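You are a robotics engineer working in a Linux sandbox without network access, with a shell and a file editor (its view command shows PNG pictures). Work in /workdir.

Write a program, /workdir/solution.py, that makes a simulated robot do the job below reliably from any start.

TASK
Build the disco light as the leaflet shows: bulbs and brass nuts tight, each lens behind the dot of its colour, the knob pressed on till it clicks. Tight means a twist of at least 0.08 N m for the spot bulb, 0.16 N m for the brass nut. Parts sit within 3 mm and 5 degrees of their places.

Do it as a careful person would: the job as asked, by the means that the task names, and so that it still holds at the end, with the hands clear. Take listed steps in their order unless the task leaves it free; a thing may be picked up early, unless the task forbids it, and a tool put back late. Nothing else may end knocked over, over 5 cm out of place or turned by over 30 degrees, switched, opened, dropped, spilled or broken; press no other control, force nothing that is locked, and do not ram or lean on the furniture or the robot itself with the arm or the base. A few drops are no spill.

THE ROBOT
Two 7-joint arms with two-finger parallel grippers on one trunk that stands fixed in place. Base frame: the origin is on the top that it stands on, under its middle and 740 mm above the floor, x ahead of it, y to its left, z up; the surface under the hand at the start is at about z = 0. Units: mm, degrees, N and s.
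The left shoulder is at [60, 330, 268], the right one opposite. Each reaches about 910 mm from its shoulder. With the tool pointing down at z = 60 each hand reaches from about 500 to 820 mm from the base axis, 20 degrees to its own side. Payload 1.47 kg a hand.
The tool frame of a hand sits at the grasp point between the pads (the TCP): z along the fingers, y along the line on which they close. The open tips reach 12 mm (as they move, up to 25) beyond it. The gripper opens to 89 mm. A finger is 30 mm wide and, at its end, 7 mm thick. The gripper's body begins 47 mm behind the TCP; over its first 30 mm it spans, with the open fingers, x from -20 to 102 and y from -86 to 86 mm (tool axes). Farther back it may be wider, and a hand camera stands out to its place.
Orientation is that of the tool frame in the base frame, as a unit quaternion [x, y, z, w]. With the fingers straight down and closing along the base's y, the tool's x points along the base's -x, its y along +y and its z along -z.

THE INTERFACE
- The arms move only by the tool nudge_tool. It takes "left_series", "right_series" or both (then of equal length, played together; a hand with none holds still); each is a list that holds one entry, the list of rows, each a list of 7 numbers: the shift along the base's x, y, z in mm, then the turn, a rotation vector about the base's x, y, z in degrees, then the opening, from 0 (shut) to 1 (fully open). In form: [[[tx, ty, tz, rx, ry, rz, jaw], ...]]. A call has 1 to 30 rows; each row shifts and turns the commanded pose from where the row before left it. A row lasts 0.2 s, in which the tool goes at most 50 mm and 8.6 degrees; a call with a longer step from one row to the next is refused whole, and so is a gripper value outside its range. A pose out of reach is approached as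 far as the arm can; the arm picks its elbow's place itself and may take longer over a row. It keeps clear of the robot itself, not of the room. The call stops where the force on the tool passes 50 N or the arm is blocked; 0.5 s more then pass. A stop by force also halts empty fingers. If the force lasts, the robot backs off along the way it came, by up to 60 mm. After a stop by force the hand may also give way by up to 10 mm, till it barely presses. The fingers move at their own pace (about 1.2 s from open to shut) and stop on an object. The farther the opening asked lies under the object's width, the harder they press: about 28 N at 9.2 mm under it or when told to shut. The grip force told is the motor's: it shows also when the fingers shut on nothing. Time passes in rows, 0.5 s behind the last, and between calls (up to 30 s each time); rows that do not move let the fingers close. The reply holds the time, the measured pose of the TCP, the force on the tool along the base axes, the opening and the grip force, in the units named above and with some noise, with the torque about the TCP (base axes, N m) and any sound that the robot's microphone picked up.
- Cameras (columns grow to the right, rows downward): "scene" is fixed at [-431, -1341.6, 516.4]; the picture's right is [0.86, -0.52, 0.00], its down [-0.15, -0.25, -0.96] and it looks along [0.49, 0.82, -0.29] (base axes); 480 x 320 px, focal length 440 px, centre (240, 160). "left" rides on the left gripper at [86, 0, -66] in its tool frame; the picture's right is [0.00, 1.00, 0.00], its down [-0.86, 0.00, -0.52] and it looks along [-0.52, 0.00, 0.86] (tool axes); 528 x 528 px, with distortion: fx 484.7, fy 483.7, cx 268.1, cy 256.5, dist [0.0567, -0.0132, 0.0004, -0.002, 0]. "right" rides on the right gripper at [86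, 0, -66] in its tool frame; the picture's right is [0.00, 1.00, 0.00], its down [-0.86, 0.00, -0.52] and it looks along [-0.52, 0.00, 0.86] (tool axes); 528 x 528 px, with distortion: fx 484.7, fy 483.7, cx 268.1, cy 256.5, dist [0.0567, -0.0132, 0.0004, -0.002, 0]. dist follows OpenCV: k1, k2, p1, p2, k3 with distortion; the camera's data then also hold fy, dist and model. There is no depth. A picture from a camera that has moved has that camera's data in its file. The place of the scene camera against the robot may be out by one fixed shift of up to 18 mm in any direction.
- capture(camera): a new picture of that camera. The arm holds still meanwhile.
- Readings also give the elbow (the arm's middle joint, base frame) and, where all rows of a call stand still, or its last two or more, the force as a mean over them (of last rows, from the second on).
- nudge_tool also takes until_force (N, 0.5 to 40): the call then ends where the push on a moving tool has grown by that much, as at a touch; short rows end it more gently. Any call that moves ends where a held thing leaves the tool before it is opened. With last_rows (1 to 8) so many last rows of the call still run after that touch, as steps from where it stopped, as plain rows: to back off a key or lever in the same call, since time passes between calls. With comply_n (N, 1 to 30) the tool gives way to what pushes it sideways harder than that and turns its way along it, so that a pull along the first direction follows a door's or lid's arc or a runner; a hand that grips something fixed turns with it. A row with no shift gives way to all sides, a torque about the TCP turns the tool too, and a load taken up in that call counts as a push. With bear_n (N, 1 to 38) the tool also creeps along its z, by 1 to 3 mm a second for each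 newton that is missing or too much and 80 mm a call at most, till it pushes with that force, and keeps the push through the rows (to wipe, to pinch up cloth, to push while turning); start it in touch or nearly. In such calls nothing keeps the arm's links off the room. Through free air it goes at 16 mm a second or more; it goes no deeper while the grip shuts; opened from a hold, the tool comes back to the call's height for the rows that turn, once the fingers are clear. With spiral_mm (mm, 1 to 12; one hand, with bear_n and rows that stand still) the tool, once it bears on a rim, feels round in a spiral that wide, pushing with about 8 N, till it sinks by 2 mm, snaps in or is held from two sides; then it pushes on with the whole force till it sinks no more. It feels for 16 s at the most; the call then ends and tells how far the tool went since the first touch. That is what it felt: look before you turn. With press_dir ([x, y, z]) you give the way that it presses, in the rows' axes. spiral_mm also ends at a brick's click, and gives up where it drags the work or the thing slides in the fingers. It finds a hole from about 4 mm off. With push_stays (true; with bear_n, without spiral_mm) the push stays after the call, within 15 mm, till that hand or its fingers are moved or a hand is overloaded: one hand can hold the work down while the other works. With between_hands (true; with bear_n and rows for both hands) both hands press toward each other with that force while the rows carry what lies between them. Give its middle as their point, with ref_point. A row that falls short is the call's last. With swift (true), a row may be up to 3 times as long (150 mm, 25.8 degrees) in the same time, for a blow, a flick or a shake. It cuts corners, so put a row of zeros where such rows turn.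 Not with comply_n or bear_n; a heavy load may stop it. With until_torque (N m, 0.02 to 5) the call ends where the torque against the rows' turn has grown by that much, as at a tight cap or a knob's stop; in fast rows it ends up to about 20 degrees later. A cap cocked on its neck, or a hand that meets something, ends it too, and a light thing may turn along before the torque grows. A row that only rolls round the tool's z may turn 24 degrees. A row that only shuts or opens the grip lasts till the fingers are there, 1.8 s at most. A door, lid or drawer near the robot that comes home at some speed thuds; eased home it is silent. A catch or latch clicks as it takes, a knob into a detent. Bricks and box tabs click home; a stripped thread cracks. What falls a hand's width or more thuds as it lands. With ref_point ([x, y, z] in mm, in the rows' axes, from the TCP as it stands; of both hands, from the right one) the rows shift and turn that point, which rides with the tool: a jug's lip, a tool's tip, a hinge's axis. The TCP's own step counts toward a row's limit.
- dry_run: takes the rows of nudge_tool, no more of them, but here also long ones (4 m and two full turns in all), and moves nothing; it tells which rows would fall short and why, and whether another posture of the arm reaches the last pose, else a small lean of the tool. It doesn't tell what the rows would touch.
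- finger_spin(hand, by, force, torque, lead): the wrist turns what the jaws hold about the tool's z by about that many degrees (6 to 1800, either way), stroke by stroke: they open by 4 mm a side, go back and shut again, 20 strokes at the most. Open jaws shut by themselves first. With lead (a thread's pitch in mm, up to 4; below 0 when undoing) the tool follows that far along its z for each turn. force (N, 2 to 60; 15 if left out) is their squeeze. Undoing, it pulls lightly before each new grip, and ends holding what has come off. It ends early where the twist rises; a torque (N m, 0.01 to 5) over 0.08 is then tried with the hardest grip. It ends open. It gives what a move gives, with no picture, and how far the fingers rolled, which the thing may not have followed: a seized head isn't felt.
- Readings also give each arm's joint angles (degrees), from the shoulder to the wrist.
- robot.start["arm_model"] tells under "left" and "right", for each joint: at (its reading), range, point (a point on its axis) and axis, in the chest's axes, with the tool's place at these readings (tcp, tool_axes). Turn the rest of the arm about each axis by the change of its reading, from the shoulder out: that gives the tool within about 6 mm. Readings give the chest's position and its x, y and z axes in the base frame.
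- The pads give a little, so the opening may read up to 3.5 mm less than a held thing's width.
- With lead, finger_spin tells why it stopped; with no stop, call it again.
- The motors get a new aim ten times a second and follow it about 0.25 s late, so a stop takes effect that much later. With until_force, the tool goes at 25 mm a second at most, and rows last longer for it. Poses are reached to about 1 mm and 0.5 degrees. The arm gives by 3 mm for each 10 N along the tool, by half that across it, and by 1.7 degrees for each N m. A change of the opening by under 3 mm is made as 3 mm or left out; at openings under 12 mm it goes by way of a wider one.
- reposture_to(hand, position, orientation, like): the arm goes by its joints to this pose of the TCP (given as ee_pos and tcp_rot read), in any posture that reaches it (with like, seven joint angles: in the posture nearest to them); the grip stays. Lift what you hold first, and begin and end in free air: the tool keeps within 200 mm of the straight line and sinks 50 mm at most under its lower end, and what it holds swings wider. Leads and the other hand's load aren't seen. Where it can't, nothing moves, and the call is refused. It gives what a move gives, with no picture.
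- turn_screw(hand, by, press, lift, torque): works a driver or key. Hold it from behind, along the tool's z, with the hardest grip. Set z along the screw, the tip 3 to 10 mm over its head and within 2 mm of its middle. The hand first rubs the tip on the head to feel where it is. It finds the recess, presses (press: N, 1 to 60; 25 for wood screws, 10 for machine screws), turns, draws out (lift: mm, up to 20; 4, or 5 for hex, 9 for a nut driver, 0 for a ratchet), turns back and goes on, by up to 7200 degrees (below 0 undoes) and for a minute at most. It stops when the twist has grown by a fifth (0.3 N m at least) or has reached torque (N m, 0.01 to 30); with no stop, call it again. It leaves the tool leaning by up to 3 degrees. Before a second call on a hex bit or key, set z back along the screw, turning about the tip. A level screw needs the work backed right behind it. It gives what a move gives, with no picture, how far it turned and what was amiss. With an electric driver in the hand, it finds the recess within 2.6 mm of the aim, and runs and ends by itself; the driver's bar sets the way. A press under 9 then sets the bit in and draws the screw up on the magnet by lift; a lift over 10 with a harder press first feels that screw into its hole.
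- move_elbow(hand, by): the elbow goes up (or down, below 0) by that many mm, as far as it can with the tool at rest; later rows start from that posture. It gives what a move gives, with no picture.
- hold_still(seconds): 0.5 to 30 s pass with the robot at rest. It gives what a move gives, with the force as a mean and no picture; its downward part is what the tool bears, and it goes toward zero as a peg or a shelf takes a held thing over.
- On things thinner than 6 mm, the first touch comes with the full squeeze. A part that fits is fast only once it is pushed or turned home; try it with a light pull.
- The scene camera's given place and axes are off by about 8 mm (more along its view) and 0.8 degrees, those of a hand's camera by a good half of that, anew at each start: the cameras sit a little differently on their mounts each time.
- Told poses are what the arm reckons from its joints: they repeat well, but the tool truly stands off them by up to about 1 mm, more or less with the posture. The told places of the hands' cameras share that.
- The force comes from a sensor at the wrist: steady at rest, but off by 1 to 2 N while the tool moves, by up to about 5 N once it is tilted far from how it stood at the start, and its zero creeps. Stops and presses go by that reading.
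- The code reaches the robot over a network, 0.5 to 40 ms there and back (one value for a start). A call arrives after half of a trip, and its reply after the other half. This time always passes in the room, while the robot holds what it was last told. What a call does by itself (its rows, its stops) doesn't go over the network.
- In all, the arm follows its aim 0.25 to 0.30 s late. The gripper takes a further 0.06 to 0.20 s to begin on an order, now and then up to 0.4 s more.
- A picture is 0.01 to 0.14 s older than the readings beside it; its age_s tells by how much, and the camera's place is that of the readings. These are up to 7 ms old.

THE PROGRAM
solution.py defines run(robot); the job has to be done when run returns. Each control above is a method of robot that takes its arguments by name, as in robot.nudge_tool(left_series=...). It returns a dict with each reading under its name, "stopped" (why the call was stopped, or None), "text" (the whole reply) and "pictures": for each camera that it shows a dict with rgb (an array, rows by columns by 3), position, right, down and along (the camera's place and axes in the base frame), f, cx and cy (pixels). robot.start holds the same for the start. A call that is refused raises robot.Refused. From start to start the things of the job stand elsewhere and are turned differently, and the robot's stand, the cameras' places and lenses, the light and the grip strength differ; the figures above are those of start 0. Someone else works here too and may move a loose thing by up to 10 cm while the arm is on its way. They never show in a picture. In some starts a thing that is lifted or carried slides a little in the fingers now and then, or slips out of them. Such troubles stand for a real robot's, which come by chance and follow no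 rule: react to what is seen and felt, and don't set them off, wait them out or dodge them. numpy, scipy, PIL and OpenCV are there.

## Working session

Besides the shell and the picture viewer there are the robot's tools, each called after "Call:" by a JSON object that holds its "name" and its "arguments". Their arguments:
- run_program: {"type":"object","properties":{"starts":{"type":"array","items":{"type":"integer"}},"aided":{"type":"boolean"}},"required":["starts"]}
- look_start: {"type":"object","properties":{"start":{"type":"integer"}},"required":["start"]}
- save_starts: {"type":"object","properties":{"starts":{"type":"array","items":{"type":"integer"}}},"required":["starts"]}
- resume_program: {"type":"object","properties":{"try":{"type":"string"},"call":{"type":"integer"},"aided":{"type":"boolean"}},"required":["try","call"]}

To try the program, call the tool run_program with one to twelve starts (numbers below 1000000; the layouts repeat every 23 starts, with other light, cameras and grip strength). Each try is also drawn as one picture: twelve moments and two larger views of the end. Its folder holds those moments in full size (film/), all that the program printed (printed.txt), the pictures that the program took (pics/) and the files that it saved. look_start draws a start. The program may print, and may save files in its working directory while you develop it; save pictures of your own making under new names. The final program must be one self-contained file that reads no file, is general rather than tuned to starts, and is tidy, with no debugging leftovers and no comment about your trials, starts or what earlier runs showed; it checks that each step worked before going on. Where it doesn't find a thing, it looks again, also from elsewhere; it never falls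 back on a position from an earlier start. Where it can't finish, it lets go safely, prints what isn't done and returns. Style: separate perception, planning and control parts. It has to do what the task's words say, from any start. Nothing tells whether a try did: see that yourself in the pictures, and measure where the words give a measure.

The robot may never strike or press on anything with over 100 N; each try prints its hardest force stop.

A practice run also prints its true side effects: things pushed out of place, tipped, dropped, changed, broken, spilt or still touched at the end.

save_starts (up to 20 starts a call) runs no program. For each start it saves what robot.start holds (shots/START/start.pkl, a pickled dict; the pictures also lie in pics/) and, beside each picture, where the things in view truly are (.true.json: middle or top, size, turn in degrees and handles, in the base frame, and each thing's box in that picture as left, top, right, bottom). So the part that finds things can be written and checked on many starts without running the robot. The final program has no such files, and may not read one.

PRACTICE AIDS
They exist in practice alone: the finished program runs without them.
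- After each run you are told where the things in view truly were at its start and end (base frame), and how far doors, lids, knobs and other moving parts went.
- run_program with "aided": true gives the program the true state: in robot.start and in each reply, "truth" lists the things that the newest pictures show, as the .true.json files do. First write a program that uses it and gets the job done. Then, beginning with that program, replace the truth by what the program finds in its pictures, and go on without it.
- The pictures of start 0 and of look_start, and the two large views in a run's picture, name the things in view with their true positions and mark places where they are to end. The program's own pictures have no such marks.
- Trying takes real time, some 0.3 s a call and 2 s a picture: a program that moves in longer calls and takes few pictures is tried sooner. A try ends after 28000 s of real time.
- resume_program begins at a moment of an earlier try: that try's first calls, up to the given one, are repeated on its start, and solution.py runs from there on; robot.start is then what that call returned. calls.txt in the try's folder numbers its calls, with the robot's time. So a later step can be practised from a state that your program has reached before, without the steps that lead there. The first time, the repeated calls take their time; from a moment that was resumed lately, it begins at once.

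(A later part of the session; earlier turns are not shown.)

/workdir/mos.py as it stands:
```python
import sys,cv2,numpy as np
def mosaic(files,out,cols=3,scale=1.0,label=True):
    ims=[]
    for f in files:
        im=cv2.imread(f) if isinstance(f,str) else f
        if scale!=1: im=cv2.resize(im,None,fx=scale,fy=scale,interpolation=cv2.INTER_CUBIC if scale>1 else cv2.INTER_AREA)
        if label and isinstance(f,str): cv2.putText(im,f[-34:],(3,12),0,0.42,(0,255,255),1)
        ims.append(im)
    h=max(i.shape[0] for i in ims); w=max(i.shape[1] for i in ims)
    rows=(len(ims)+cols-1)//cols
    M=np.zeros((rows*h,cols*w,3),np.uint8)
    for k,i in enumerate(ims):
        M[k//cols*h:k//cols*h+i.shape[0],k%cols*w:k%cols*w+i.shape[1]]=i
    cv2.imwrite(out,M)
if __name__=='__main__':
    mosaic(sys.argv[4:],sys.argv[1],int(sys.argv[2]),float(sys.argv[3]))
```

View /workdir/v/a.png

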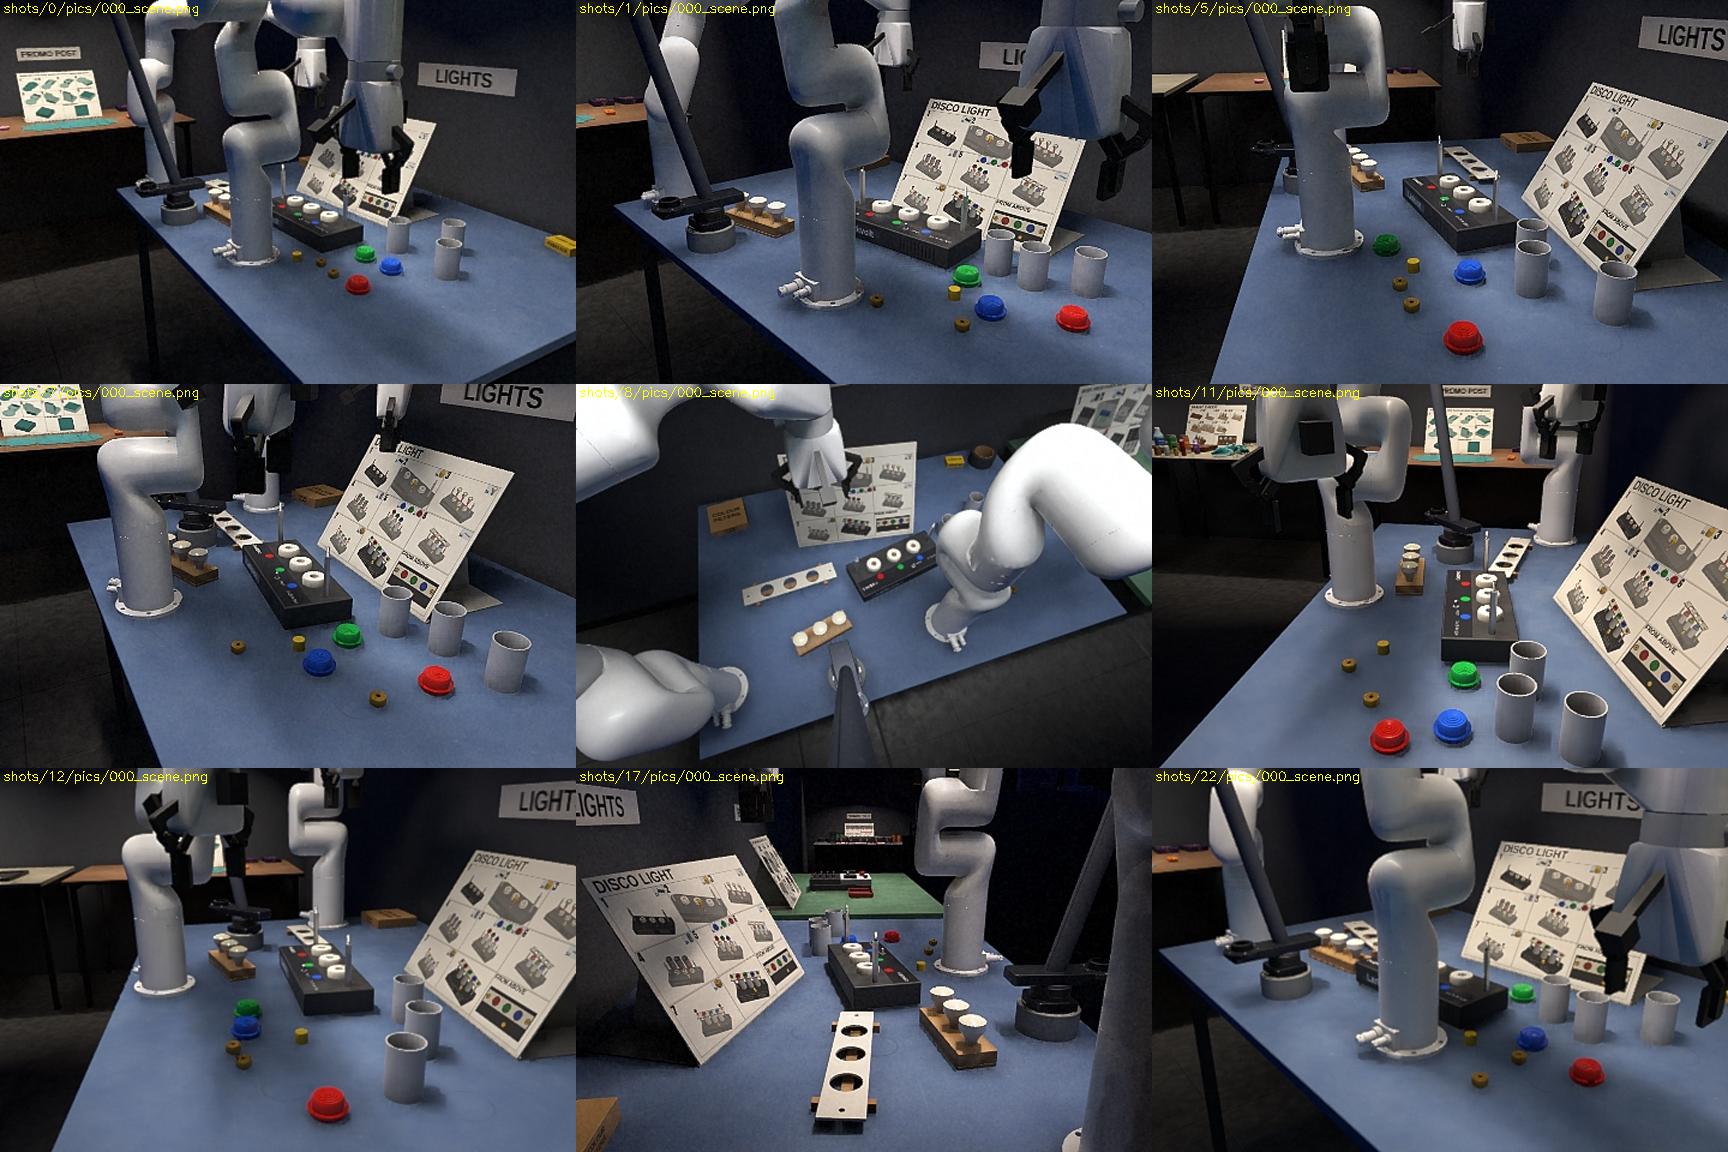

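```bash
cd /workdir; cat > common.py <<'E'
import numpy as np, cv2, json, pickle
from scipy.spatial.transform import Rotation as Rot
DOWN=np.diag([-1.,1,-1])
def Rz(a): return Rot.from_euler('z',a,degrees=True).as_matrix()
def Ry(a): return Rot.from_euler('y',a,degrees=True).as_matrix()
def Rx(a): return Rot.from_euler('x',a,degrees=True).as_matrix()
class Bot:
    def __init__(s,robot):
        s.r=robot; s.last=robot.start; s.p={}; s.R={}; s.j={}
        for h in('left','right'): s.sync(h); s.j[h]=s.last[h+'_gripper_width']/89
    def sync(s,h):
        s.p[h]=np.array(s.last[h+'_ee_pos'],float); s.R[h]=Rot.from_quat(s.last[h+'_tcp_rot']).as_matrix()
    def go(s,h,p,R=None,jaw=None,step=35,**kw):
        s.sync(h)
        p=np.array(p,float); R=s.R[h] if R is None else R
        jaw=s.j[h] if jaw is None else jaw
        d=p-s.p[h]; rv=Rot.from_matrix(R@s.R[h].T).as_rotvec(degrees=True)
        n=int(max(1,np.ceil(np.linalg.norm(d)/step),np.ceil(np.linalg.norm(rv)/7.5)))
        rows=[[*map(float,d/n),*map(float,rv/n),float(min(1,jaw))]]*n
        while rows:
            s.last=s.r.nudge_tool(**{h+'_series':[rows[:30]]},**kw); rows=rows[30:]
            if s.last['stopped']: print('STOP',s.last['stopped']); break
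        s.j[h]=jaw
        print(h,'->',np.round(p,1),'at',s.last[h+'_ee_pos'],s.last[h+'_joint angles'],s.last[h+'_ft_force'],s.last[h+'_torque'],s.last[h+'_gripper_width'],list(s.last.get('pictures',{})))
        return s.last
    def cap(s,c):
        r=s.r.capture(camera=c); return r
def campose(target,dist,az,el):
    """tool pose such that camera looks at target from dist; az heading of look; el degrees below horizontal"""
    R=Rz(az)@Ry(-(58.9-el))@DOWN
    al=R@np.array([-0.5163,0,0.8564])
    c=np.array(target,float)-dist*al
    return c-R@np.array([86,0,-66.]),R
E
cat common.py > solution.py; cat >> solution.py <<'E'
def run(robot):
    b=Bot(robot)
    print([x for x in dir(robot) if not x.startswith('_')])
    r=b.go('left',[300,-100,380],DOWN); print(r['text']); print(r.keys())
    for t,d in [([527,-147,140],450),([520,-40,190],250),([520,-147,190],250),([530,-250,190],260),([480,-40,110],250),([480,-147,110],250),([490,-250,110],260)]:
        p,R=campose(t,d,5,45)
        b.go('left',p,R); r=b.cap('left')
    print(r['text'])
    b.go('left',[300,-100,380],DOWN)
    p,R=campose([256,-249,50],330,0,75); b.go('left',p,R); b.cap('left')
    p,R=campose([234,118,16],350,0,75); b.go('left',p,R); b.cap('left')
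    p,R=campose([118,-56,40],250,-60,70); b.go('left',p,R); b.cap('left')
    b.go('left',[350,150,350],DOWN)
    p,R=campose([170,-520,10],250,-90,70); b.go('right',p,R); b.cap('right')
    p,R=campose([330,-520,10],330,-45,70); b.go('right',p,R); b.cap('right')
    b.cap('scene')
E
```

```text
(no output)
```

Call:
{"name": "run_program", "arguments": {"starts": [0], "aided": true}}

```text
start 0: the program ran to its end; ended at 29 s after 28 calls; force stops 0; side effects: none; picture: runs/004_start0/film.png
truly, at the start (base frame, mm): disco light case middle [256.0, -249.0, 73.0], turned -87.0 degrees; lamp barrel middle [375.0, -472.0, 38.0], turned -12.0 degrees; red lens middle [169.0, -585.0, 14.0], turned -22.0 degrees; lamp barrel middle [471.0, -552.0, 38.0], turned 29.0 degrees; green lens middle [275.0, -475.0, 14.0], turned 1.0 degrees; lamp barrel middle [371.0, -630.0, 38.0], turned 21.0 degrees; blue lens middle [283.0, -555.0, 14.0], turned -1.0 degrees; front plate middle [234.0, 118.0, 16.0], turned -78.0 degrees; spot bulb middle [112.0, 4.0, 38.0], turned 5.0 degrees; spot bulb middle [118.0, -56.0, 38.0], turned 5.0 degrees; brass nut middle [168.0, -454.0, 8.0], turned -29.0 degrees; brass nut middle [159.0, -513.0, 8.0], turned -34.0 degrees; speed knob middle [139.0, -398.0, 10.0], turned 12.0 degrees; leaflet middle [527.0, -147.0, 133.0], turned -85.0 degrees; plate rest middle [234.0, 118.0, 7.0], turned -78.0 degrees; bulb block middle [118.0, -56.0, 13.0], turned -85.0 degrees
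truly, at the end (base frame, mm): disco light case middle [256.0, -249.0, 73.0], turned -87.0 degrees; lamp barrel middle [375.0, -472.0, 38.0], turned -12.0 degrees; red lens middle [169.0, -585.0, 14.0], turned -22.0 degrees; lamp barrel middle [471.0, -552.0, 38.0], turned 29.0 degrees; green lens middle [275.0, -475.0, 14.0], turned 1.0 degrees; lamp barrel middle [371.0, -630.0, 38.0], turned 21.0 degrees; blue lens middle [283.0, -555.0, 14.0], turned -1.0 degrees; front plate middle [234.0, 118.0, 16.0], turned -78.0 degrees; spot bulb middle [112.0, 4.0, 38.0], turned 5.0 degrees; spot bulb middle [118.0, -56.0, 38.0], turned 5.0 degrees; spot bulb middle [123.0, -115.0, 38.0], turned 5.0 degrees; brass nut middle [168.0, -454.0, 8.0], turned -29.0 degrees; brass nut middle [159.0, -513.0, 8.0], turned -34.0 degrees; speed knob middle [139.0, -398.0, 10.0], turned 12.0 degrees; plate rest middle [234.0, 118.0, 7.0], turned -78.0 degrees; leaflet middle [527.0, -147.0, 133.0], turned -85.0 degrees
 0.0], [0.0, 0.0, 1.0]]
dict_keys(['stopped', 'text', 't', 'left_ee_pos', 'left_tcp_rot', 'left_ft_force', 'left_torque', 'left_gripper_width', 'left_grasp_force', 'left_joint angles', 'left_elbow', 'right_ee_pos', 'right_tcp_rot', 'right_ft_force', 'right_torque', 'right_gripper_width', 'right_grasp_force', 'right_joint angles', 'right_elbow', "left joints allow a turn about the tool's z of", 'chest position', 'chest axes', 'truth', 'pictures'])
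left -> [ 309.1 -166.1  414.9] at [310.1, -166.1, 415.6] [58.5, 15.6, 13.8, 68.6, -16.9, 92.7, -104.9] [-0.4, 0.1, 0.1] [-0.03, -0.05, 0.0] 88.7 []
left -> [442.9 -46.7 323.4] at [441.8, -47.0, 323.1] [43.3, 4.3, 6.1, 99.1, -12.4, 68.9, -122.0] [-0.3, -0.1, 0.0] [0.01, -0.05, 0.01] 88.7 []
left -> [ 442.9 -153.7  323.4] at [443.6, -154.1, 323.2] [49.4, 23.4, 9.4, 73.2, -16.8, 78.0, -114.3] [-0.2, 0.1, -0.2] [-0.02, -0.03, 0.0] 88.7 []
left -> [ 445.9 -257.4  330.5] at [444.8, -233.6, 327.7] [59.2, 52.0, 4.9, 25.1, -16.9, 97.1, -115.9] [-0.2, 0.1, -0.1] [-0.02, -0.02, -0.01] 88.7 []
left -> [402.9 -46.7 243.4] at [402.8, -46.4, 244.6] [48.5, 1.2, 3.7, 115.4, -14.2, 56.4, -115.6] [-0.3, 0.2, 0.1] [-0.01, -0.05, 0.0] 88.7 []
left -> [ 402.9 -153.7  243.4] at [403.6, -154.5, 243.6] [52.9, 19.0, 7.3, 92.2, -16.7, 64.0, -108.4] [-0.4, 0.0, -0.1] [-0.04, -0.07, 0.01] 88.7 []
left -> [ 405.9 -257.4  250.5] at [405.6, -256.7, 250.0] [60.7, 41.6, 5.7, 56.0, -16.9, 78.5, -107.6] [-0.1, 0.1, 0.1] [-0.01, -0.01, 0.01] 88.7 []
taken
left -> [ 300. -100.  380.] at [299.6, -99.5, 380.8] [50.8, 3.3, 10.5, 88.1, -0.8, 88.1, -118.3] [-0.1, -0.2, 0.3] [0.04, -0.02, 0.0] 88.7 []
left -> [ 235.  -249.   281.5] at [242.4, -231.8, 292.5] [56.1, 30.0, 15.9, 66.7, 5.6, 89.4, -110.4] [0.1, -0.1, -0.1] [0.01, 0.02, 0.0] 88.7 []
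left -> [207.8 118.  266.8] at [208.2, 118.7, 267.6] [44.2, -34.4, 0.3, 140.3, 11.3, 85.8, -137.4] [0.4, -0.2, 0.1] [0.03, 0.06, -0.01] 88.7 []
left -> [111.1 -44.1 193.6] at [110.7, -44.8, 194.0] [63.2, -7.2, 16.4, 128.7, 6.0, 69.0, -163.3] [-0.3, 0.1, 0.0] [-0.01, -0.04, 0.0] 88.7 []
left -> [350. 150. 350.] at [350.8, 150.6, 350.0] [38.2, -26.6, -4.9, 122.2, -2.3, 84.1, -145.7] [-0.3, 0.0, -0.3] [0.01, -0.04, 0.0] 88.7 []
right -> [ 170.  -506.2  163.6] at [169.5, -506.2, 163.5] [-108.2, -56.1, 40.2, 160.0, 33.3, 83.1, 175.7] [0.0, 0.0, 0.0] [-0.01, 0.0, 0.01] 88.7 []
right -> [ 300.9 -490.9  238.8] at [301.4, -490.4, 239.7] [-103.9, -49.8, 52.1, 136.0, 32.6, 92.3, 154.8] [0.3, 0.5, 0.1] [-0.1, 0.03, 0.02] 88.7 []
```

```bash
cd /workdir; ls runs/004_start0 runs/004_start0/pics; head -30 runs/004_start0/printed.txt; cat runs/004_start0/calls.txt | head; python3 - <<'E'
import cv2,glob
from mos import mosaic
f=sorted(glob.glob('runs/004_start0/pics/*left.png'))
print(f)
ims=[cv2.rotate(cv2.imread(x),cv2.ROTATE_180) for x in f[1:8]]
mosaic(ims,'v/a.png',3,1.2)
E
```

```text
runs/004_start0:
calls.txt
film
film.png
pics
printed.txt
solution.py

runs/004_start0/pics:
000_left.json
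000_left.png
000_right.json
000_right.png
000_scene.json
000_scene.png
003_left.json
003_left.png
005_left.json
005_left.png
008_left.json
008_left.png
010_left.json
010_left.png
012_left.json
012_left.png
014_left.json
014_left.png
017_left.json
017_left.png
020_left.json
020_left.png
023_left.json
023_left.png
025_left.json
025_left.png
029_right.json
029_right.png
032_right.json
032_right.png
033_scene.json
033_scene.png
['Refused', 'start']
left -> [ 300. -100.  380.] at [299.5, -99.8, 379.8] [50.8, 3.9, 10.7, 87.5, -0.8, 88.7, -118.5] [0.1, -0.2, -0.1] [0.04, 0.02, 0.0] 88.7 []
t: 1.4
left_ee_pos: [299.5, -99.8, 379.8]
left_tcp_rot: [0.0, 1.0, 0.001, 0.001]
left_ft_force: [0.1, -0.2, -0.1]
left_torque: [0.04, 0.02, 0.0]
left_gripper_width: 88.7
left_grasp_force: 0.1
left_joint angles: [50.8, 3.9, 10.7, 87.5, -0.8, 88.7, -118.5]
left_elbow: [98.0, 269.0, 556.9]
right_ee_pos: [68.0, -730.9, 287.6]
right_tcp_rot: [0.0, 1.0, -0.001, 0.0]
right_ft_force: [0.0, 0.1, 0.0]
right_torque: [-0.02, 0.0, 0.0]
right_gripper_width: 88.7
right_grasp_force: 0.1
right_joint angles: [-87.7, -15.0, -1.0, 122.7, -0.3, 72.2, 91.4]
right_elbow: [58.0, -304.8, 565.1]
left joints allow a turn about the tool's z of: [50.0, -290.0]
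chest position: [0.0, -0.1, 267.9]
chest axes: [[1.0, 0.0, 0.0], [0.0, 1.0, 0.0], [0.0, 0.0, 1.0]]
dict_keys(['stopped', 'text', 't', 'left_ee_pos', 'left_tcp_rot', 'left_ft_force', 'left_torque', 'left_gripper_width', 'left_grasp_force', 'left_joint angles', 'left_elbow', 'right_ee_pos', 'right_tcp_rot', 'right_ft_force', 'right_torque', 'right_gripper_width', 'right_grasp_force', 'right_joint angles', 'right_elbow', "left joints allow a turn about the tool's z of", 'chest position', 'chest axes', 'truth', 'pictures'])
left -> [ 309.1 -166.1  414.9] at [310.1, -166.1, 415.6] [58.5, 15.6, 13.8, 68.6, -16.9, 92.7, -104.9] [-0.4, 0.1, 0.1] [-0.03, -0.05, 0.0] 88.7 []
left -> [442.9 -46.7 323.4] at [441.8, -47.0, 323.1] [43.3, 4.3, 6.1, 99.1, -12.4, 68.9, -122.0] [-0.3, -0.1, 0.0] [0.01, -0.05, 0.01] 88.7 []
left -> [ 442.9 -153.7  323.4] at [443.6, -154.1, 323.2] [49.4, 23.4, 9.4, 73.2, -16.8, 78.0, -114.3] [-0.2, 0.1, -0.2] [-0.02, -0.03, 0.0] 88.7 []
left -> [ 445.9 -257.4  330.5] at [444.8, -233.6, 327.7] [59.2, 52.0, 4.9, 25.1, -16.9, 97.1, -115.9] [-0.2, 0.1, -0.1] [-0.02, -0.02, -0.01] 88.7 []
left -> [402.9 -46.7 243.4] at [402.8, -46.4, 244.6] [48.5, 1.2, 3.7, 115.4, -14.2, 56.4, -115.6] [-0.3, 0.2, 0.1] [-0.01, -0.05, 0.0] 88.7 []
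left -> [ 402.9 -153.7  243.4] at [403.6, -154.5, 243.6] [52.9, 19.0, 7.3, 92.2, -16.7, 64.0, -108.4] [-0.4, 0.0, -0.1] [-0.04, -0.07, 0.01] 88.7 []
left -> [ 405.9 -257.4  250.5] at [405.6, -256.7, 250.0] [60.7, 41.6, 5.7, 56.0, -16.9, 78.5, -107.6] [-0.1, 0.1, 0.1] [-0.01, -0.01, 0.01] 88.7 []
1 1.4 s nudge_tool
2 2.6 s nudge_tool
3 2.6 s capture
4 4.4 s nudge_tool
5 4.4 s capture
6 5.8 s nudge_tool
7 5.8 s capture
8 7.2 s nudge_tool
9 7.2 s capture
10 9.2 s nudge_tool
['runs/004_start0/pics/000_left.png', 'runs/004_start0/pics/003_left.png', 'runs/004_start0/pics/005_left.png', 'runs/004_start0/pics/008_left.png', 'runs/004_start0/pics/010_left.png', 'runs/004_start0/pics/012_left.png', 'runs/004_start0/pics/014_left.png', 'runs/004_start0/pics/017_left.png', 'runs/004_start0/pics/020_left.png', 'runs/004_start0/pics/023_left.png', 'runs/004_start0/pics/025_left.png']
```

View /workdir/v/a.png

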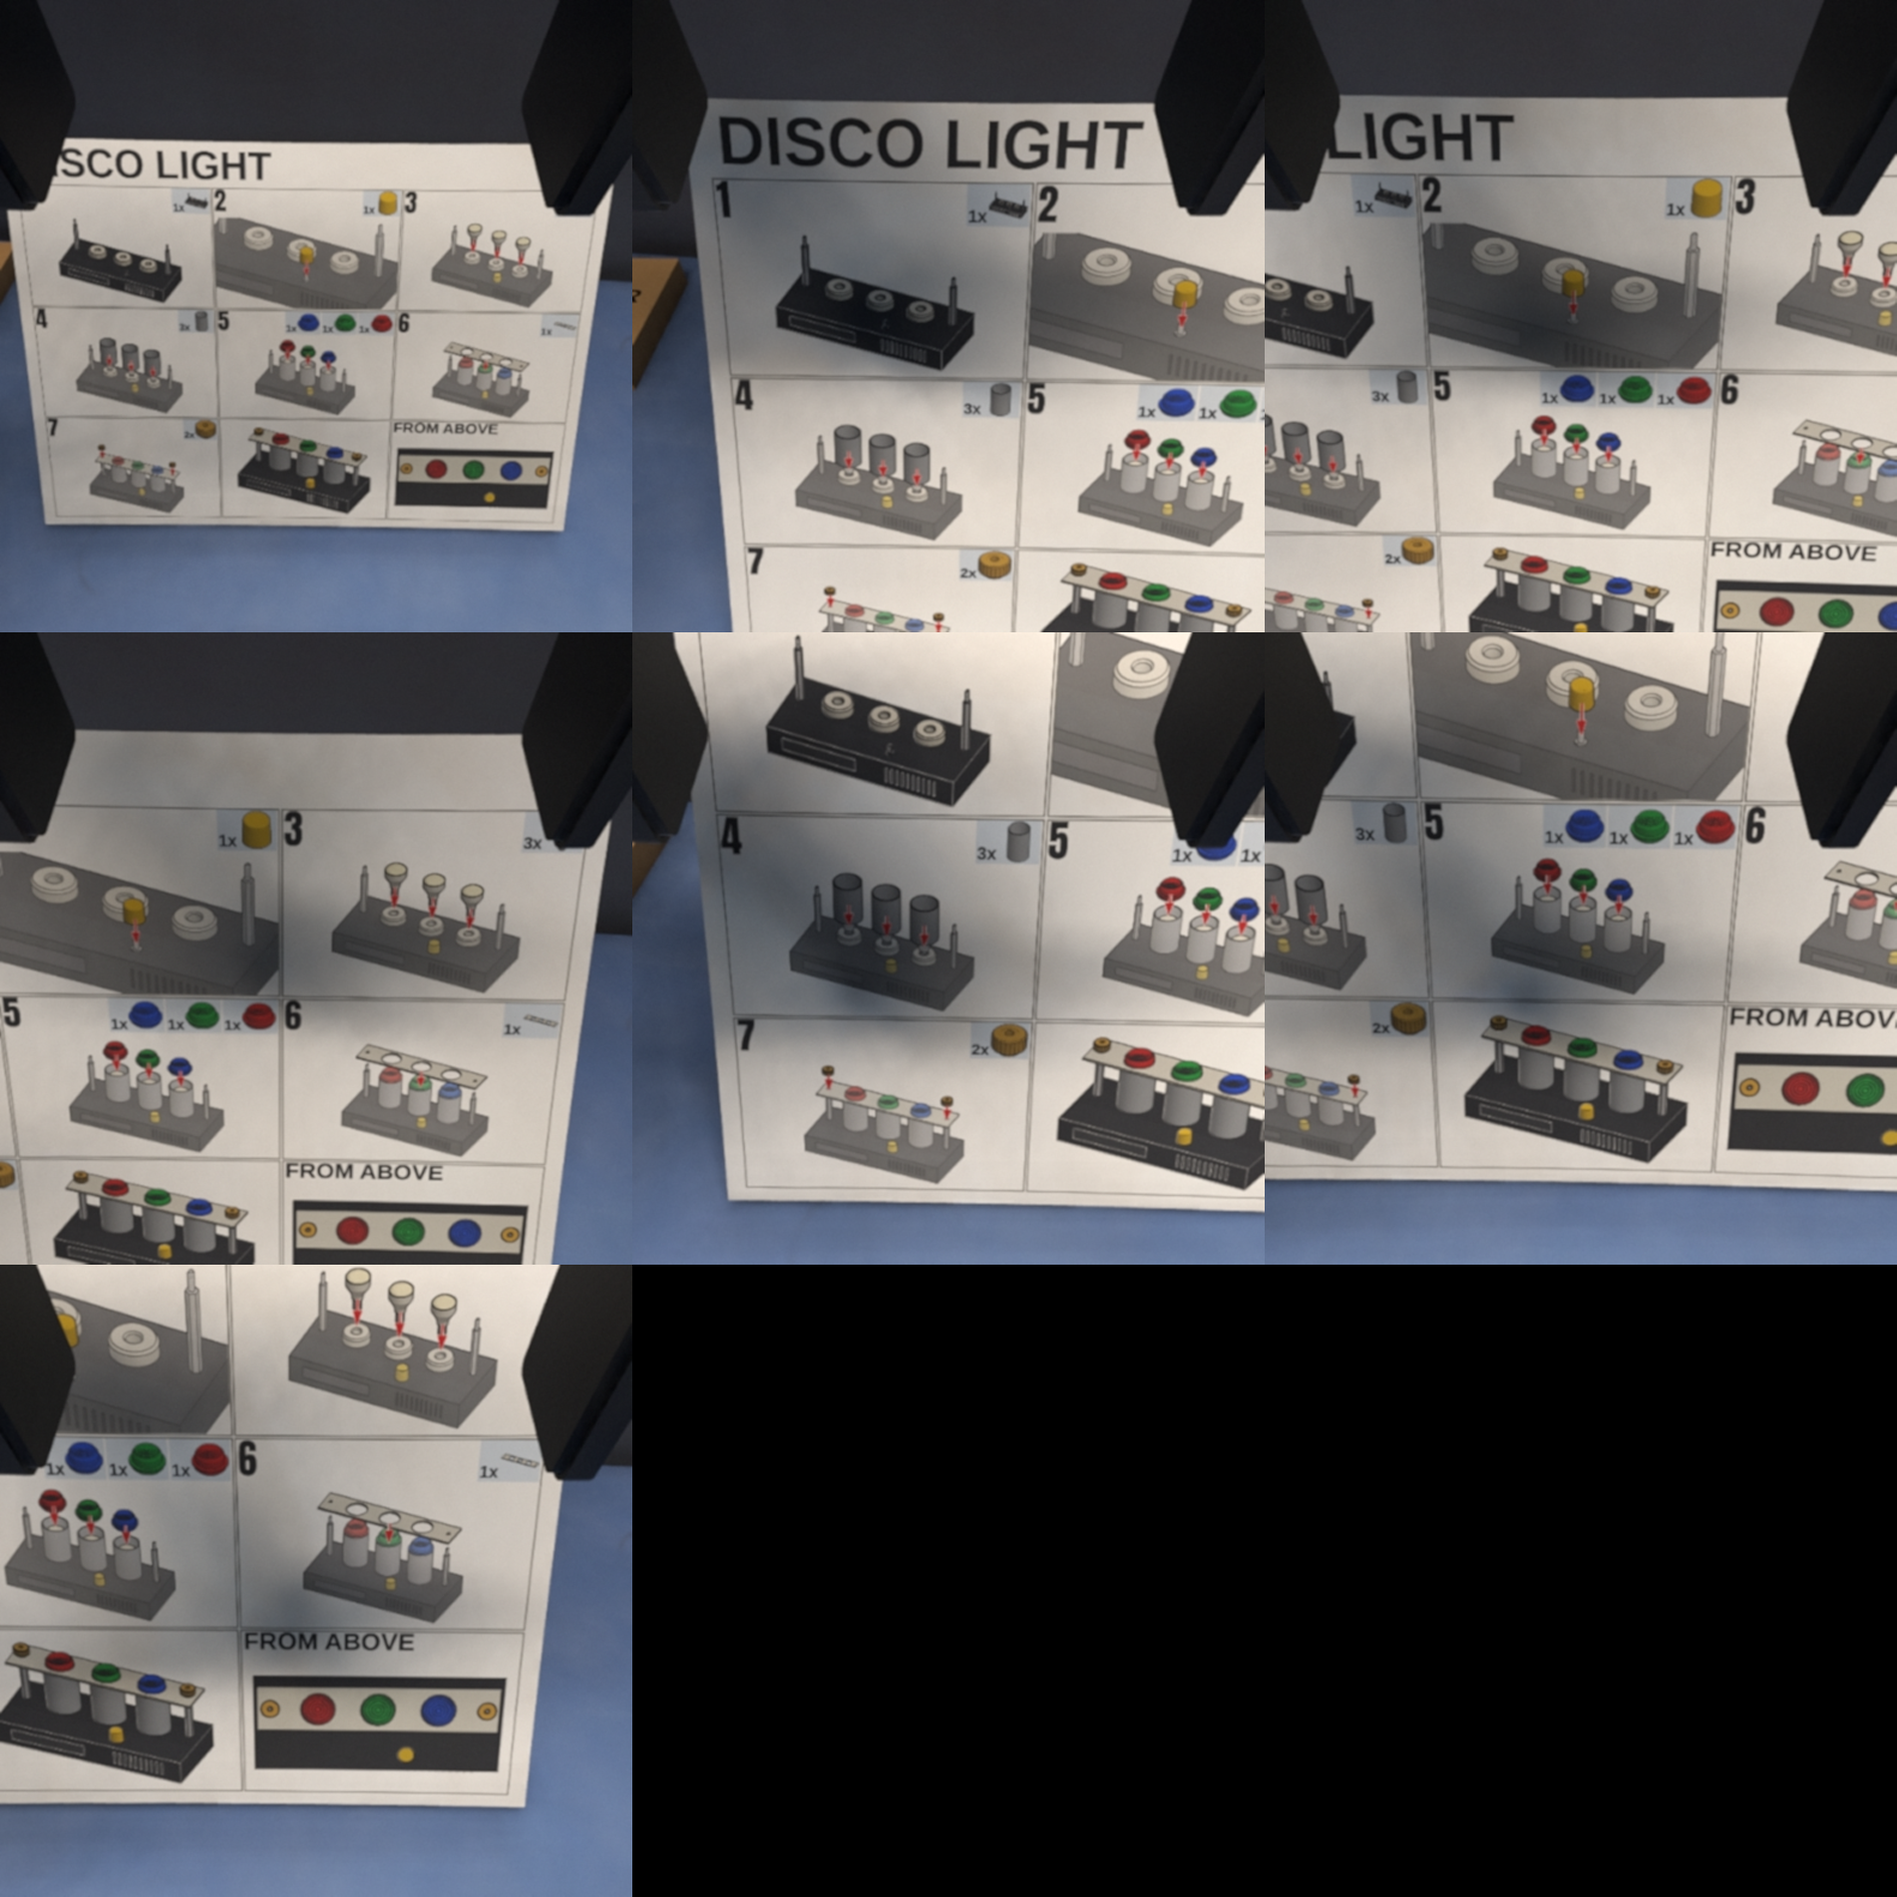

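```bash
cd /workdir; python3 - <<'E'
import cv2,glob
from mos import mosaic
f=['020_left','023_left','025_left','029_right','032_right']
ims=[cv2.rotate(cv2.imread(f'runs/004_start0/pics/{x}.png'),cv2.ROTATE_180) for x in f]
mosaic(ims,'v/a.png',3,1.25)
E
```

```text
(no output)
```

View /workdir/v/a.png

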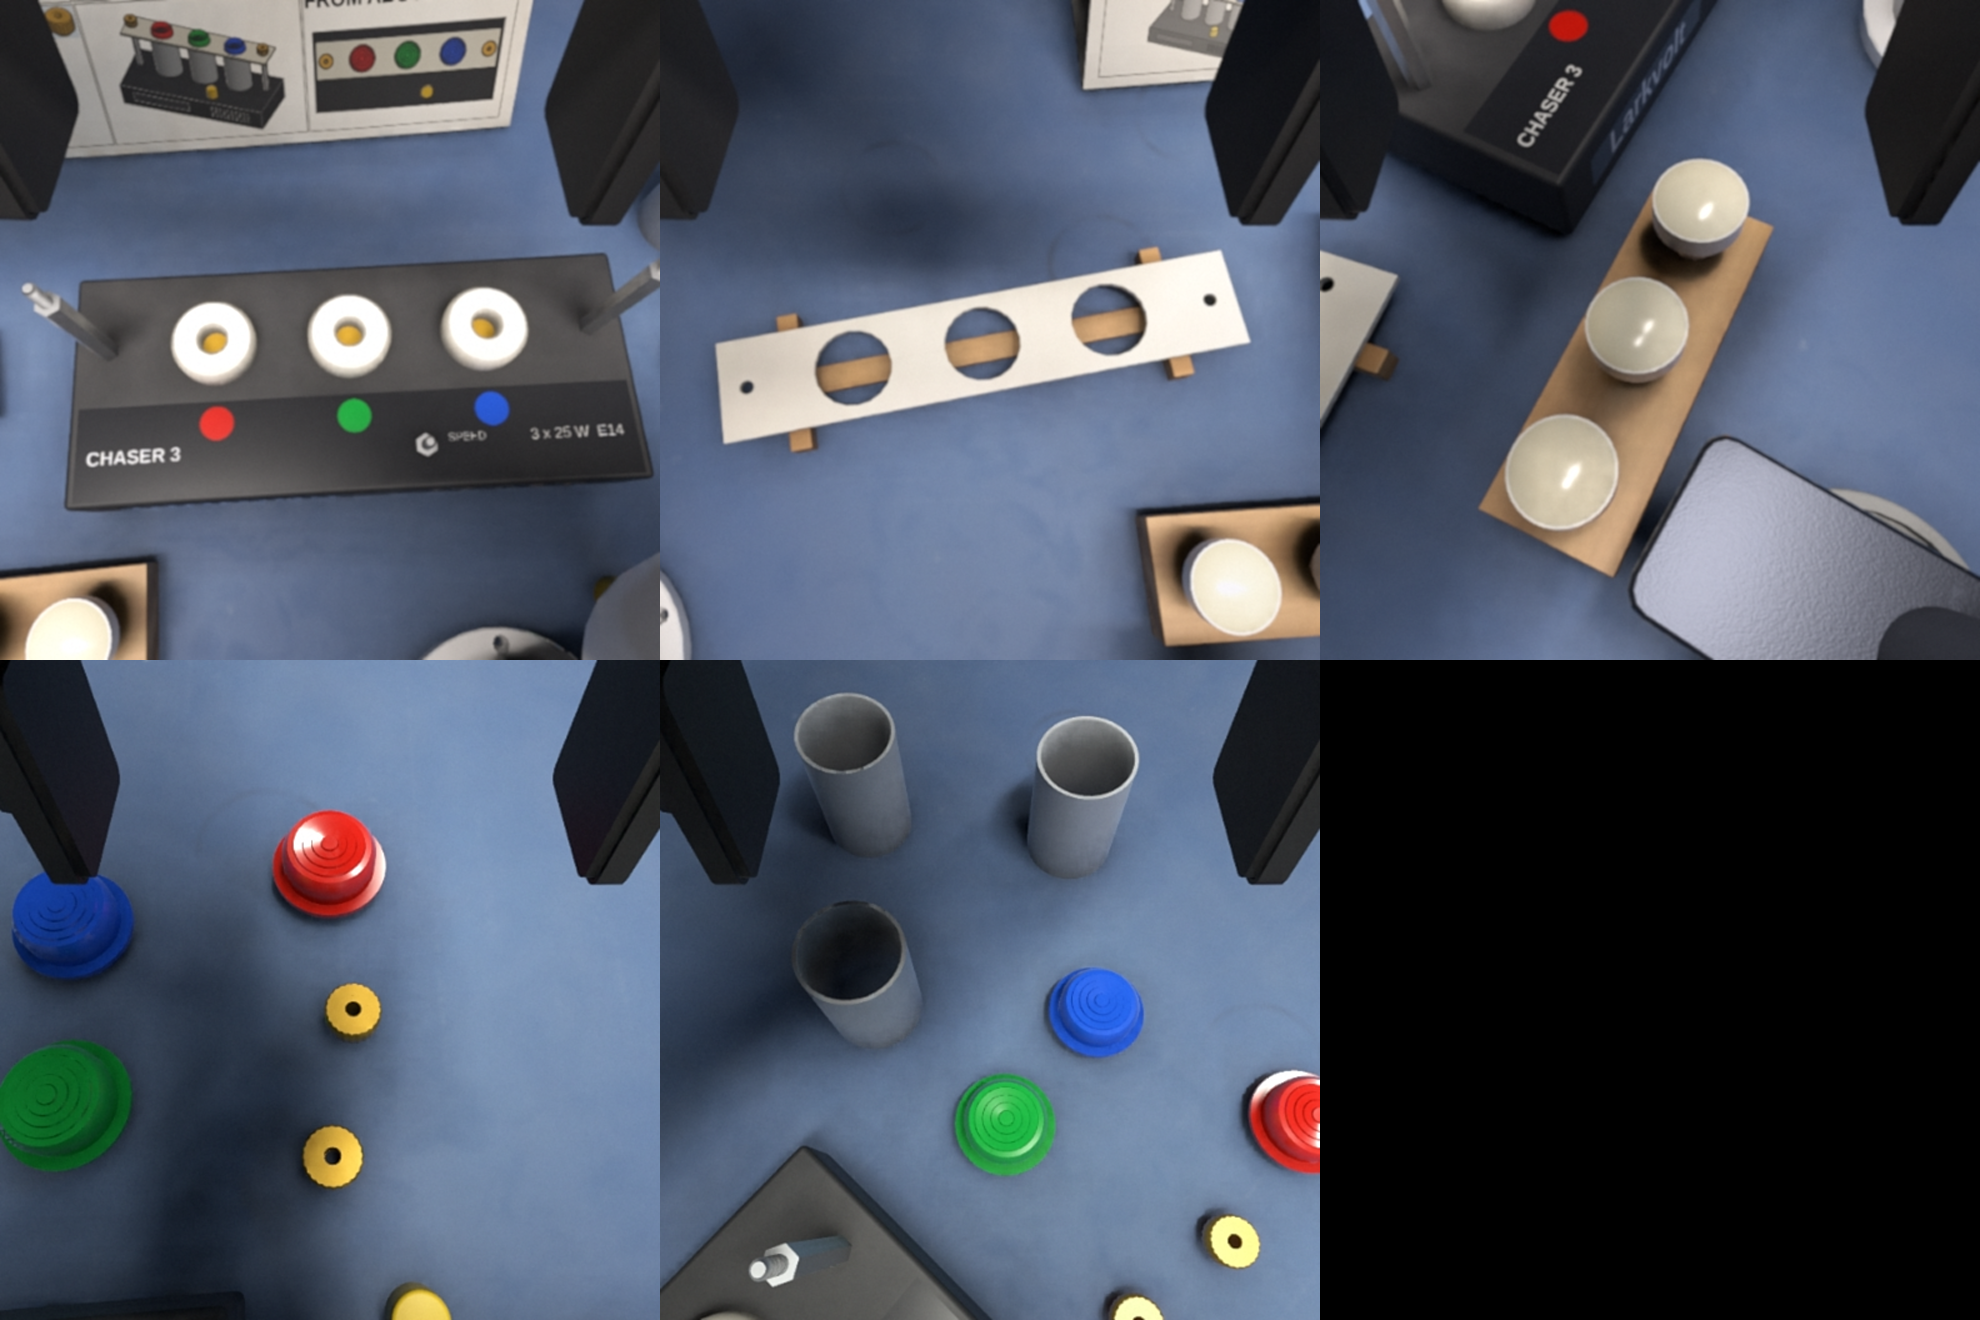

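View /workdir/runs/004_start0/film.png

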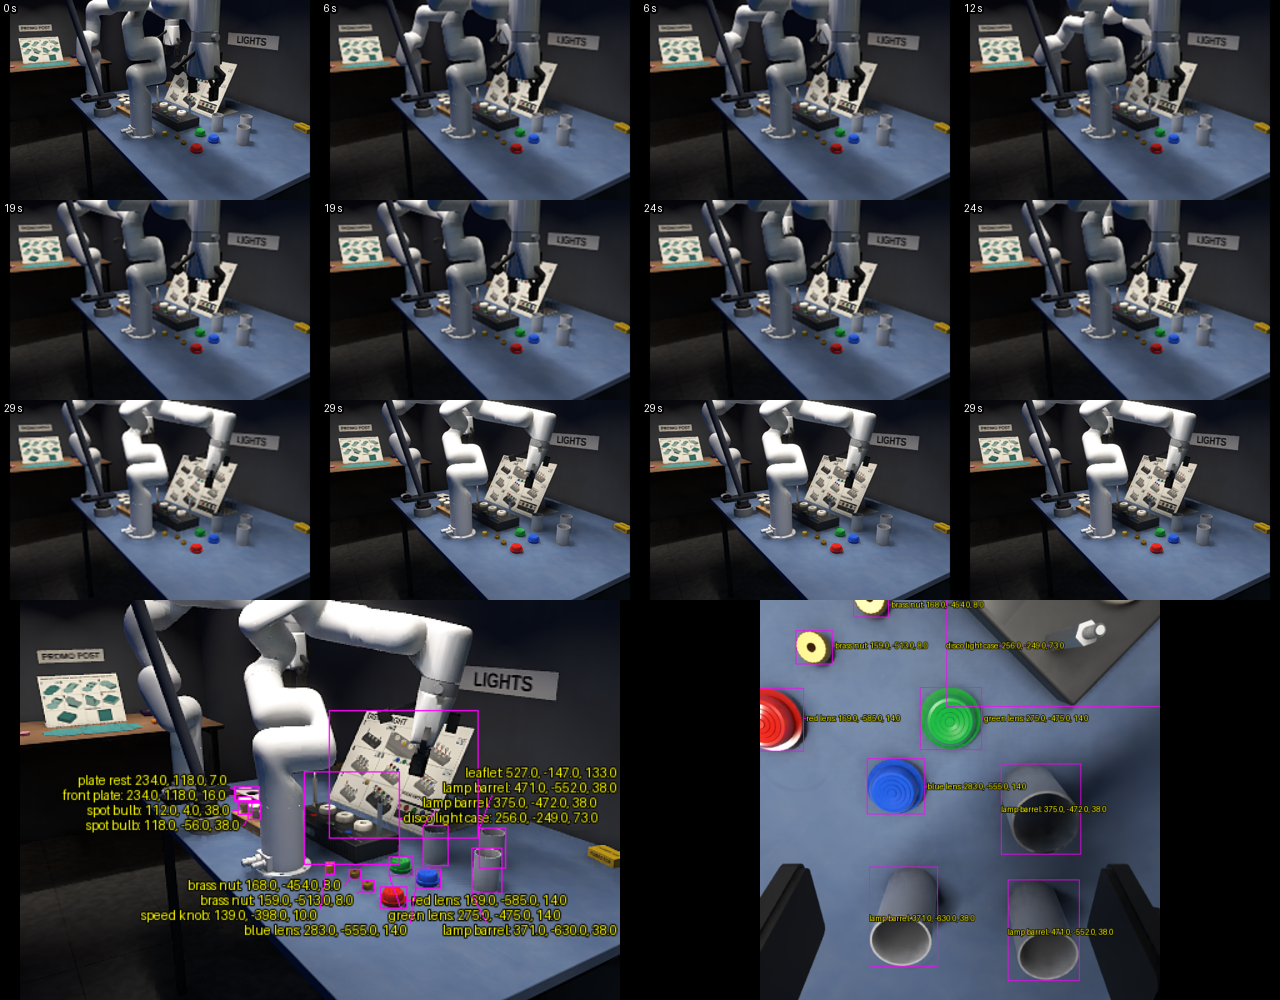

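```bash
cd /workdir; cat common.py > solution.py; cat >> solution.py <<'E'
import time
def run(robot):
    t0=time.time()
    b=Bot(robot)
    def dry(h,wps):
        b.sync(h); p=b.p[h]; R=b.R[h]; rows=[]
        for q,Q in wps:
            rows.append([*map(float,np.array(q)-p),*map(float,Rot.from_matrix(Q@R.T).as_rotvec(degrees=True)),0.5]); p=np.array(q,float); R=Q
        try:
            r=robot.dry_run(**{h+'_series':[rows]}); print({k:v for k,v in r.items() if k not in('truth',)})
        except robot.Refused as e: print('refused',e)
    print(time.time()-t0)
    dry('right',[([200,-550,150],Rz(-60)@DOWN),([200,-550,10],Rz(-60)@DOWN)])
    dry('right',[([200,-550,150],Rz(-60)@DOWN),([139,-398,100],Rz(-60)@DOWN),([139,-398,10],Rz(-60)@DOWN)])
    dry('right',[([200,-550,150],Rz(-60)@DOWN),([139,-398,100],Rz(-40)@Ry(30)@DOWN),([139,-398,10],Rz(-40)@Ry(30)@DOWN)])
    print(time.time()-t0)
    # show the right hand to the left camera
    b.go('left',[250,150,400],DOWN)
    b.go('right',[300,-450,330],Rz(-45)@DOWN)
    b.go('right',[330,-200,330],Rz(0)@DOWN)
    tgt=np.array([310,-200,400.])
    p,R=campose(tgt,400,-90,5); b.go('left',p,R); b.cap('left')
    b.go('right',[330,-200,330],Rz(0)@DOWN,jaw=0.4); b.go('right',[330,-200,330]);b.cap('left')
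    b.go('right',[330,-200,330],Rz(90)@DOWN,jaw=1.0); b.go('right',[330,-200,330]); b.cap('left')
    for j in (0.7,0.5,0.3,0):
        b.go('right',[330,-200,330],jaw=j);b.go('right',[330,-200,330]); b.cap('left')
    b.go('right',[330,-200,330],Rz(0)@DOWN,jaw=1.0)
    b.go('right',[330,-200,330],Rz(-90)@DOWN,jaw=1.0); b.cap('left')
    print(time.time()-t0)
    b.go('right',[300,-450,330],Rz(-45)@DOWN)
    b.go('left',[300,100,300],Rz(-90)@DOWN)
    p,R=campose([0,0,80],400,-140,45); b.go('left',p,R); b.cap('left')
    p,R=campose([0,0,80],300,-90,30); b.go('left',[p[0]+150,p[1]-100,300],R); b.cap('left')
    b.go('left',[300,200,300],Rz(-90)@DOWN)
    b.go('right',[400,-100,300],Rz(60)@DOWN)
    b.go('right',[400,-100,300],Rz(150)@DOWN)
    p,R=campose([0,0,80],400,180,30); b.go('right',p,R); b.cap('right')
    p,R=campose([0,0,80],300,150,60); b.go('right',p,R); b.cap('right')
    print(time.time()-t0)
E
```

```text
(no output)
```

Call:
{"name": "run_program", "arguments": {"starts": [0]}}

```text
start 0: the program ran to its end; ended at 53 s after 42 calls; force stops 0; side effects: none; picture: runs/005_start0/film.png
truly, at the start (base frame, mm): disco light case middle [256.0, -249.0, 73.0], turned -87.0 degrees; lamp barrel middle [375.0, -472.0, 38.0], turned -12.0 degrees; red lens middle [169.0, -585.0, 14.0], turned -22.0 degrees; lamp barrel middle [471.0, -552.0, 38.0], turned 29.0 degrees; green lens middle [275.0, -475.0, 14.0], turned 1.0 degrees; lamp barrel middle [371.0, -630.0, 38.0], turned 21.0 degrees; blue lens middle [283.0, -555.0, 14.0], turned -1.0 degrees; front plate middle [234.0, 118.0, 16.0], turned -78.0 degrees; spot bulb middle [112.0, 4.0, 38.0], turned 5.0 degrees; spot bulb middle [118.0, -56.0, 38.0], turned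 5.0 degrees; brass nut middle [168.0, -454.0, 8.0], turned -29.0 degrees; brass nut middle [159.0, -513.0, 8.0], turned -34.0 degrees; speed knob middle [139.0, -398.0, 10.0], turned 12.0 degrees; leaflet middle [527.0, -147.0, 133.0], turned -85.0 degrees; plate rest middle [234.0, 118.0, 7.0], turned -78.0 degrees; bulb block middle [118.0, -56.0, 13.0], turned -85.0 degrees
truly, at the end (base frame, mm): disco light case middle [256.0, -249.0, 73.0], turned -87.0 degrees; lamp barrel middle [375.0, -472.0, 38.0], turned -12.0 degrees; red lens middle [169.0, -585.0, 14.0], turned -22.0 degrees; lamp barrel middle [471.0, -552.0, 38.0], turned 29.0 degrees; green lens middle [275.0, -475.0, 14.0], turned 1.0 degrees; lamp barrel middle [371.0, -630.0, 38.0], turned 21.0 degrees; blue lens middle [283.0, -555.0, 14.0], turned -1.0 degrees; front plate middle [234.0, 118.0, 16.0], turned -78.0 degrees; spot bulb middle [112.0, 4.0, 38.0], turned 5.0 degrees; spot bulb middle [118.0, -56.0, 38.0], turned 5.0 degrees; spot bulb middle [123.0, -115.0, 38.0], turned 5.0 degrees; brass nut middle [168.0, -454.0, 8.0], turned -29.0 degrees; brass nut middle [159.0, -513.0, 8.0], turned -34.0 degrees; speed knob middle [139.0, -398.0, 10.0], turned 12.0 degrees; bulb block middle [118.0, -56.0, 13.0], turned -85.0 degrees; plate rest middle [234.0, 118.0, 7.0], turned -78.0 degrees
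[330.4, -200.1, 330.1] [-35.3, -50.2, 38.2, 129.2, 28.4, 93.9, 83.6] [-0.1, 0.2, -0.1] [-0.04, 0.0, 0.0] 44.9 []
right -> [ 330. -200.  330.] at [329.4, -199.5, 330.1] [-35.2, -50.4, 38.1, 129.3, 28.4, 94.0, 83.6] [-0.1, 0.2, -0.2] [-0.04, -0.02, 0.0] 44.9 []
right -> [ 330. -200.  330.] at [330.3, -200.3, 329.8] [-35.3, -50.3, 38.1, 129.2, 28.4, 93.9, 83.6] [-0.2, 0.4, -0.1] [-0.06, -0.03, -0.01] 26.9 []
right -> [ 330. -200.  330.] at [330.3, -200.3, 329.8] [-35.3, -50.3, 38.1, 129.3, 28.4, 93.9, 83.6] [-0.3, 0.4, -0.1] [-0.06, -0.04, 0.0] 26.9 []
right -> [ 330. -200.  330.] at [330.3, -200.3, 329.7] [-35.3, -50.3, 38.1, 129.3, 28.4, 93.9, 83.6] [-0.2, 0.2, -0.2] [-0.03, -0.02, 0.0] 0.0 []
right -> [ 330. -200.  330.] at [328.9, -199.5, 330.6] [-35.2, -50.4, 38.0, 129.2, 28.4, 94.2, 83.7] [-0.1, 0.3, 0.0] [-0.05, -0.02, 0.0] 0.0 []
right -> [ 330. -200.  330.] at [330.3, -199.2, 329.0] [-58.6, -67.7, 43.3, 126.9, 41.5, 107.8, 156.6] [-0.1, 0.1, -0.1] [-0.02, -0.01, 0.0] 88.7 []
right -> [ 330. -200.  330.] at [330.3, -200.2, 330.2] [-112.2, -103.1, 21.6, 118.9, 56.6, 154.3, 175.5] [0.0, 0.3, 0.1] [-0.05, 0.01, 0.0] 88.7 []
14.773347616195679
right -> [ 300. -450.  330.] at [299.6, -450.2, 329.7] [-124.1, -81.9, 37.4, 128.7, 45.1, 122.0, 134.5] [0.0, 0.3, 0.0] [-0.06, 0.01, 0.01] 88.7 []
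left -> [300. 100. 300.] at [300.3, 100.4, 299.7] [140.0, -76.9, -48.2, 125.9, -52.2, 113.0, -170.9] [-0.3, 0.0, -0.4] [0.01, -0.05, 0.0] 88.7 []
left -> [140.5 117.9 319.5] at [140.8, 118.0, 320.1] [174.6, -105.0, -25.6, 137.1, -44.4, 127.9, -175.2] [0.4, 0.2, 0.1] [-0.03, 0.07, -0.01] 88.7 []
left -> [150.   52.6 300. ] at [150.2, 52.3, 299.6] [144.9, -97.8, -35.8, 153.9, -58.4, 94.4, -147.4] [0.0, 0.1, 0.0] [0.0, 0.0, 0.01] 88.7 []
left -> [300. 200. 300.] at [299.3, 200.4, 300.6] [134.1, -93.2, -37.2, 132.0, -50.8, 128.5, -171.2] [-0.1, -0.1, -0.2] [0.01, -0.01, 0.0] 88.7 []
right -> [ 400. -100.  300.] at [400.5, -99.8, 300.9] [-84.0, -87.3, 47.9, 110.7, 68.9, 127.6, 96.8] [-0.1, 0.2, -0.2] [-0.04, -0.02, 0.01] 88.7 []
right -> [ 400. -100.  300.] at [400.5, -100.1, 299.3] [-75.3, -77.1, 54.4, 112.3, 62.1, 116.3, 12.0] [-0.1, 0.3, 0.1] [-0.05, -0.02, 0.01] 88.7 []
right -> [239.2  -0.  263.9] at [239.0, 0.7, 264.1] [-58.8, -65.9, 66.1, 110.3, 60.2, 130.5, 2.9] [0.3, 0.7, -0.2] [-0.09, 0.06, 0.05] 88.7 []
right -> [ 56.5 -32.6 272.2] at [56.9, -33.7, 272.4] [-5.1, -87.1, 45.8, 134.3, 53.0, 116.8, 59.9] [-0.2, 0.2, -0.4] [-0.04, -0.02, 0.0] 88.7 []
22.488743543624878
```

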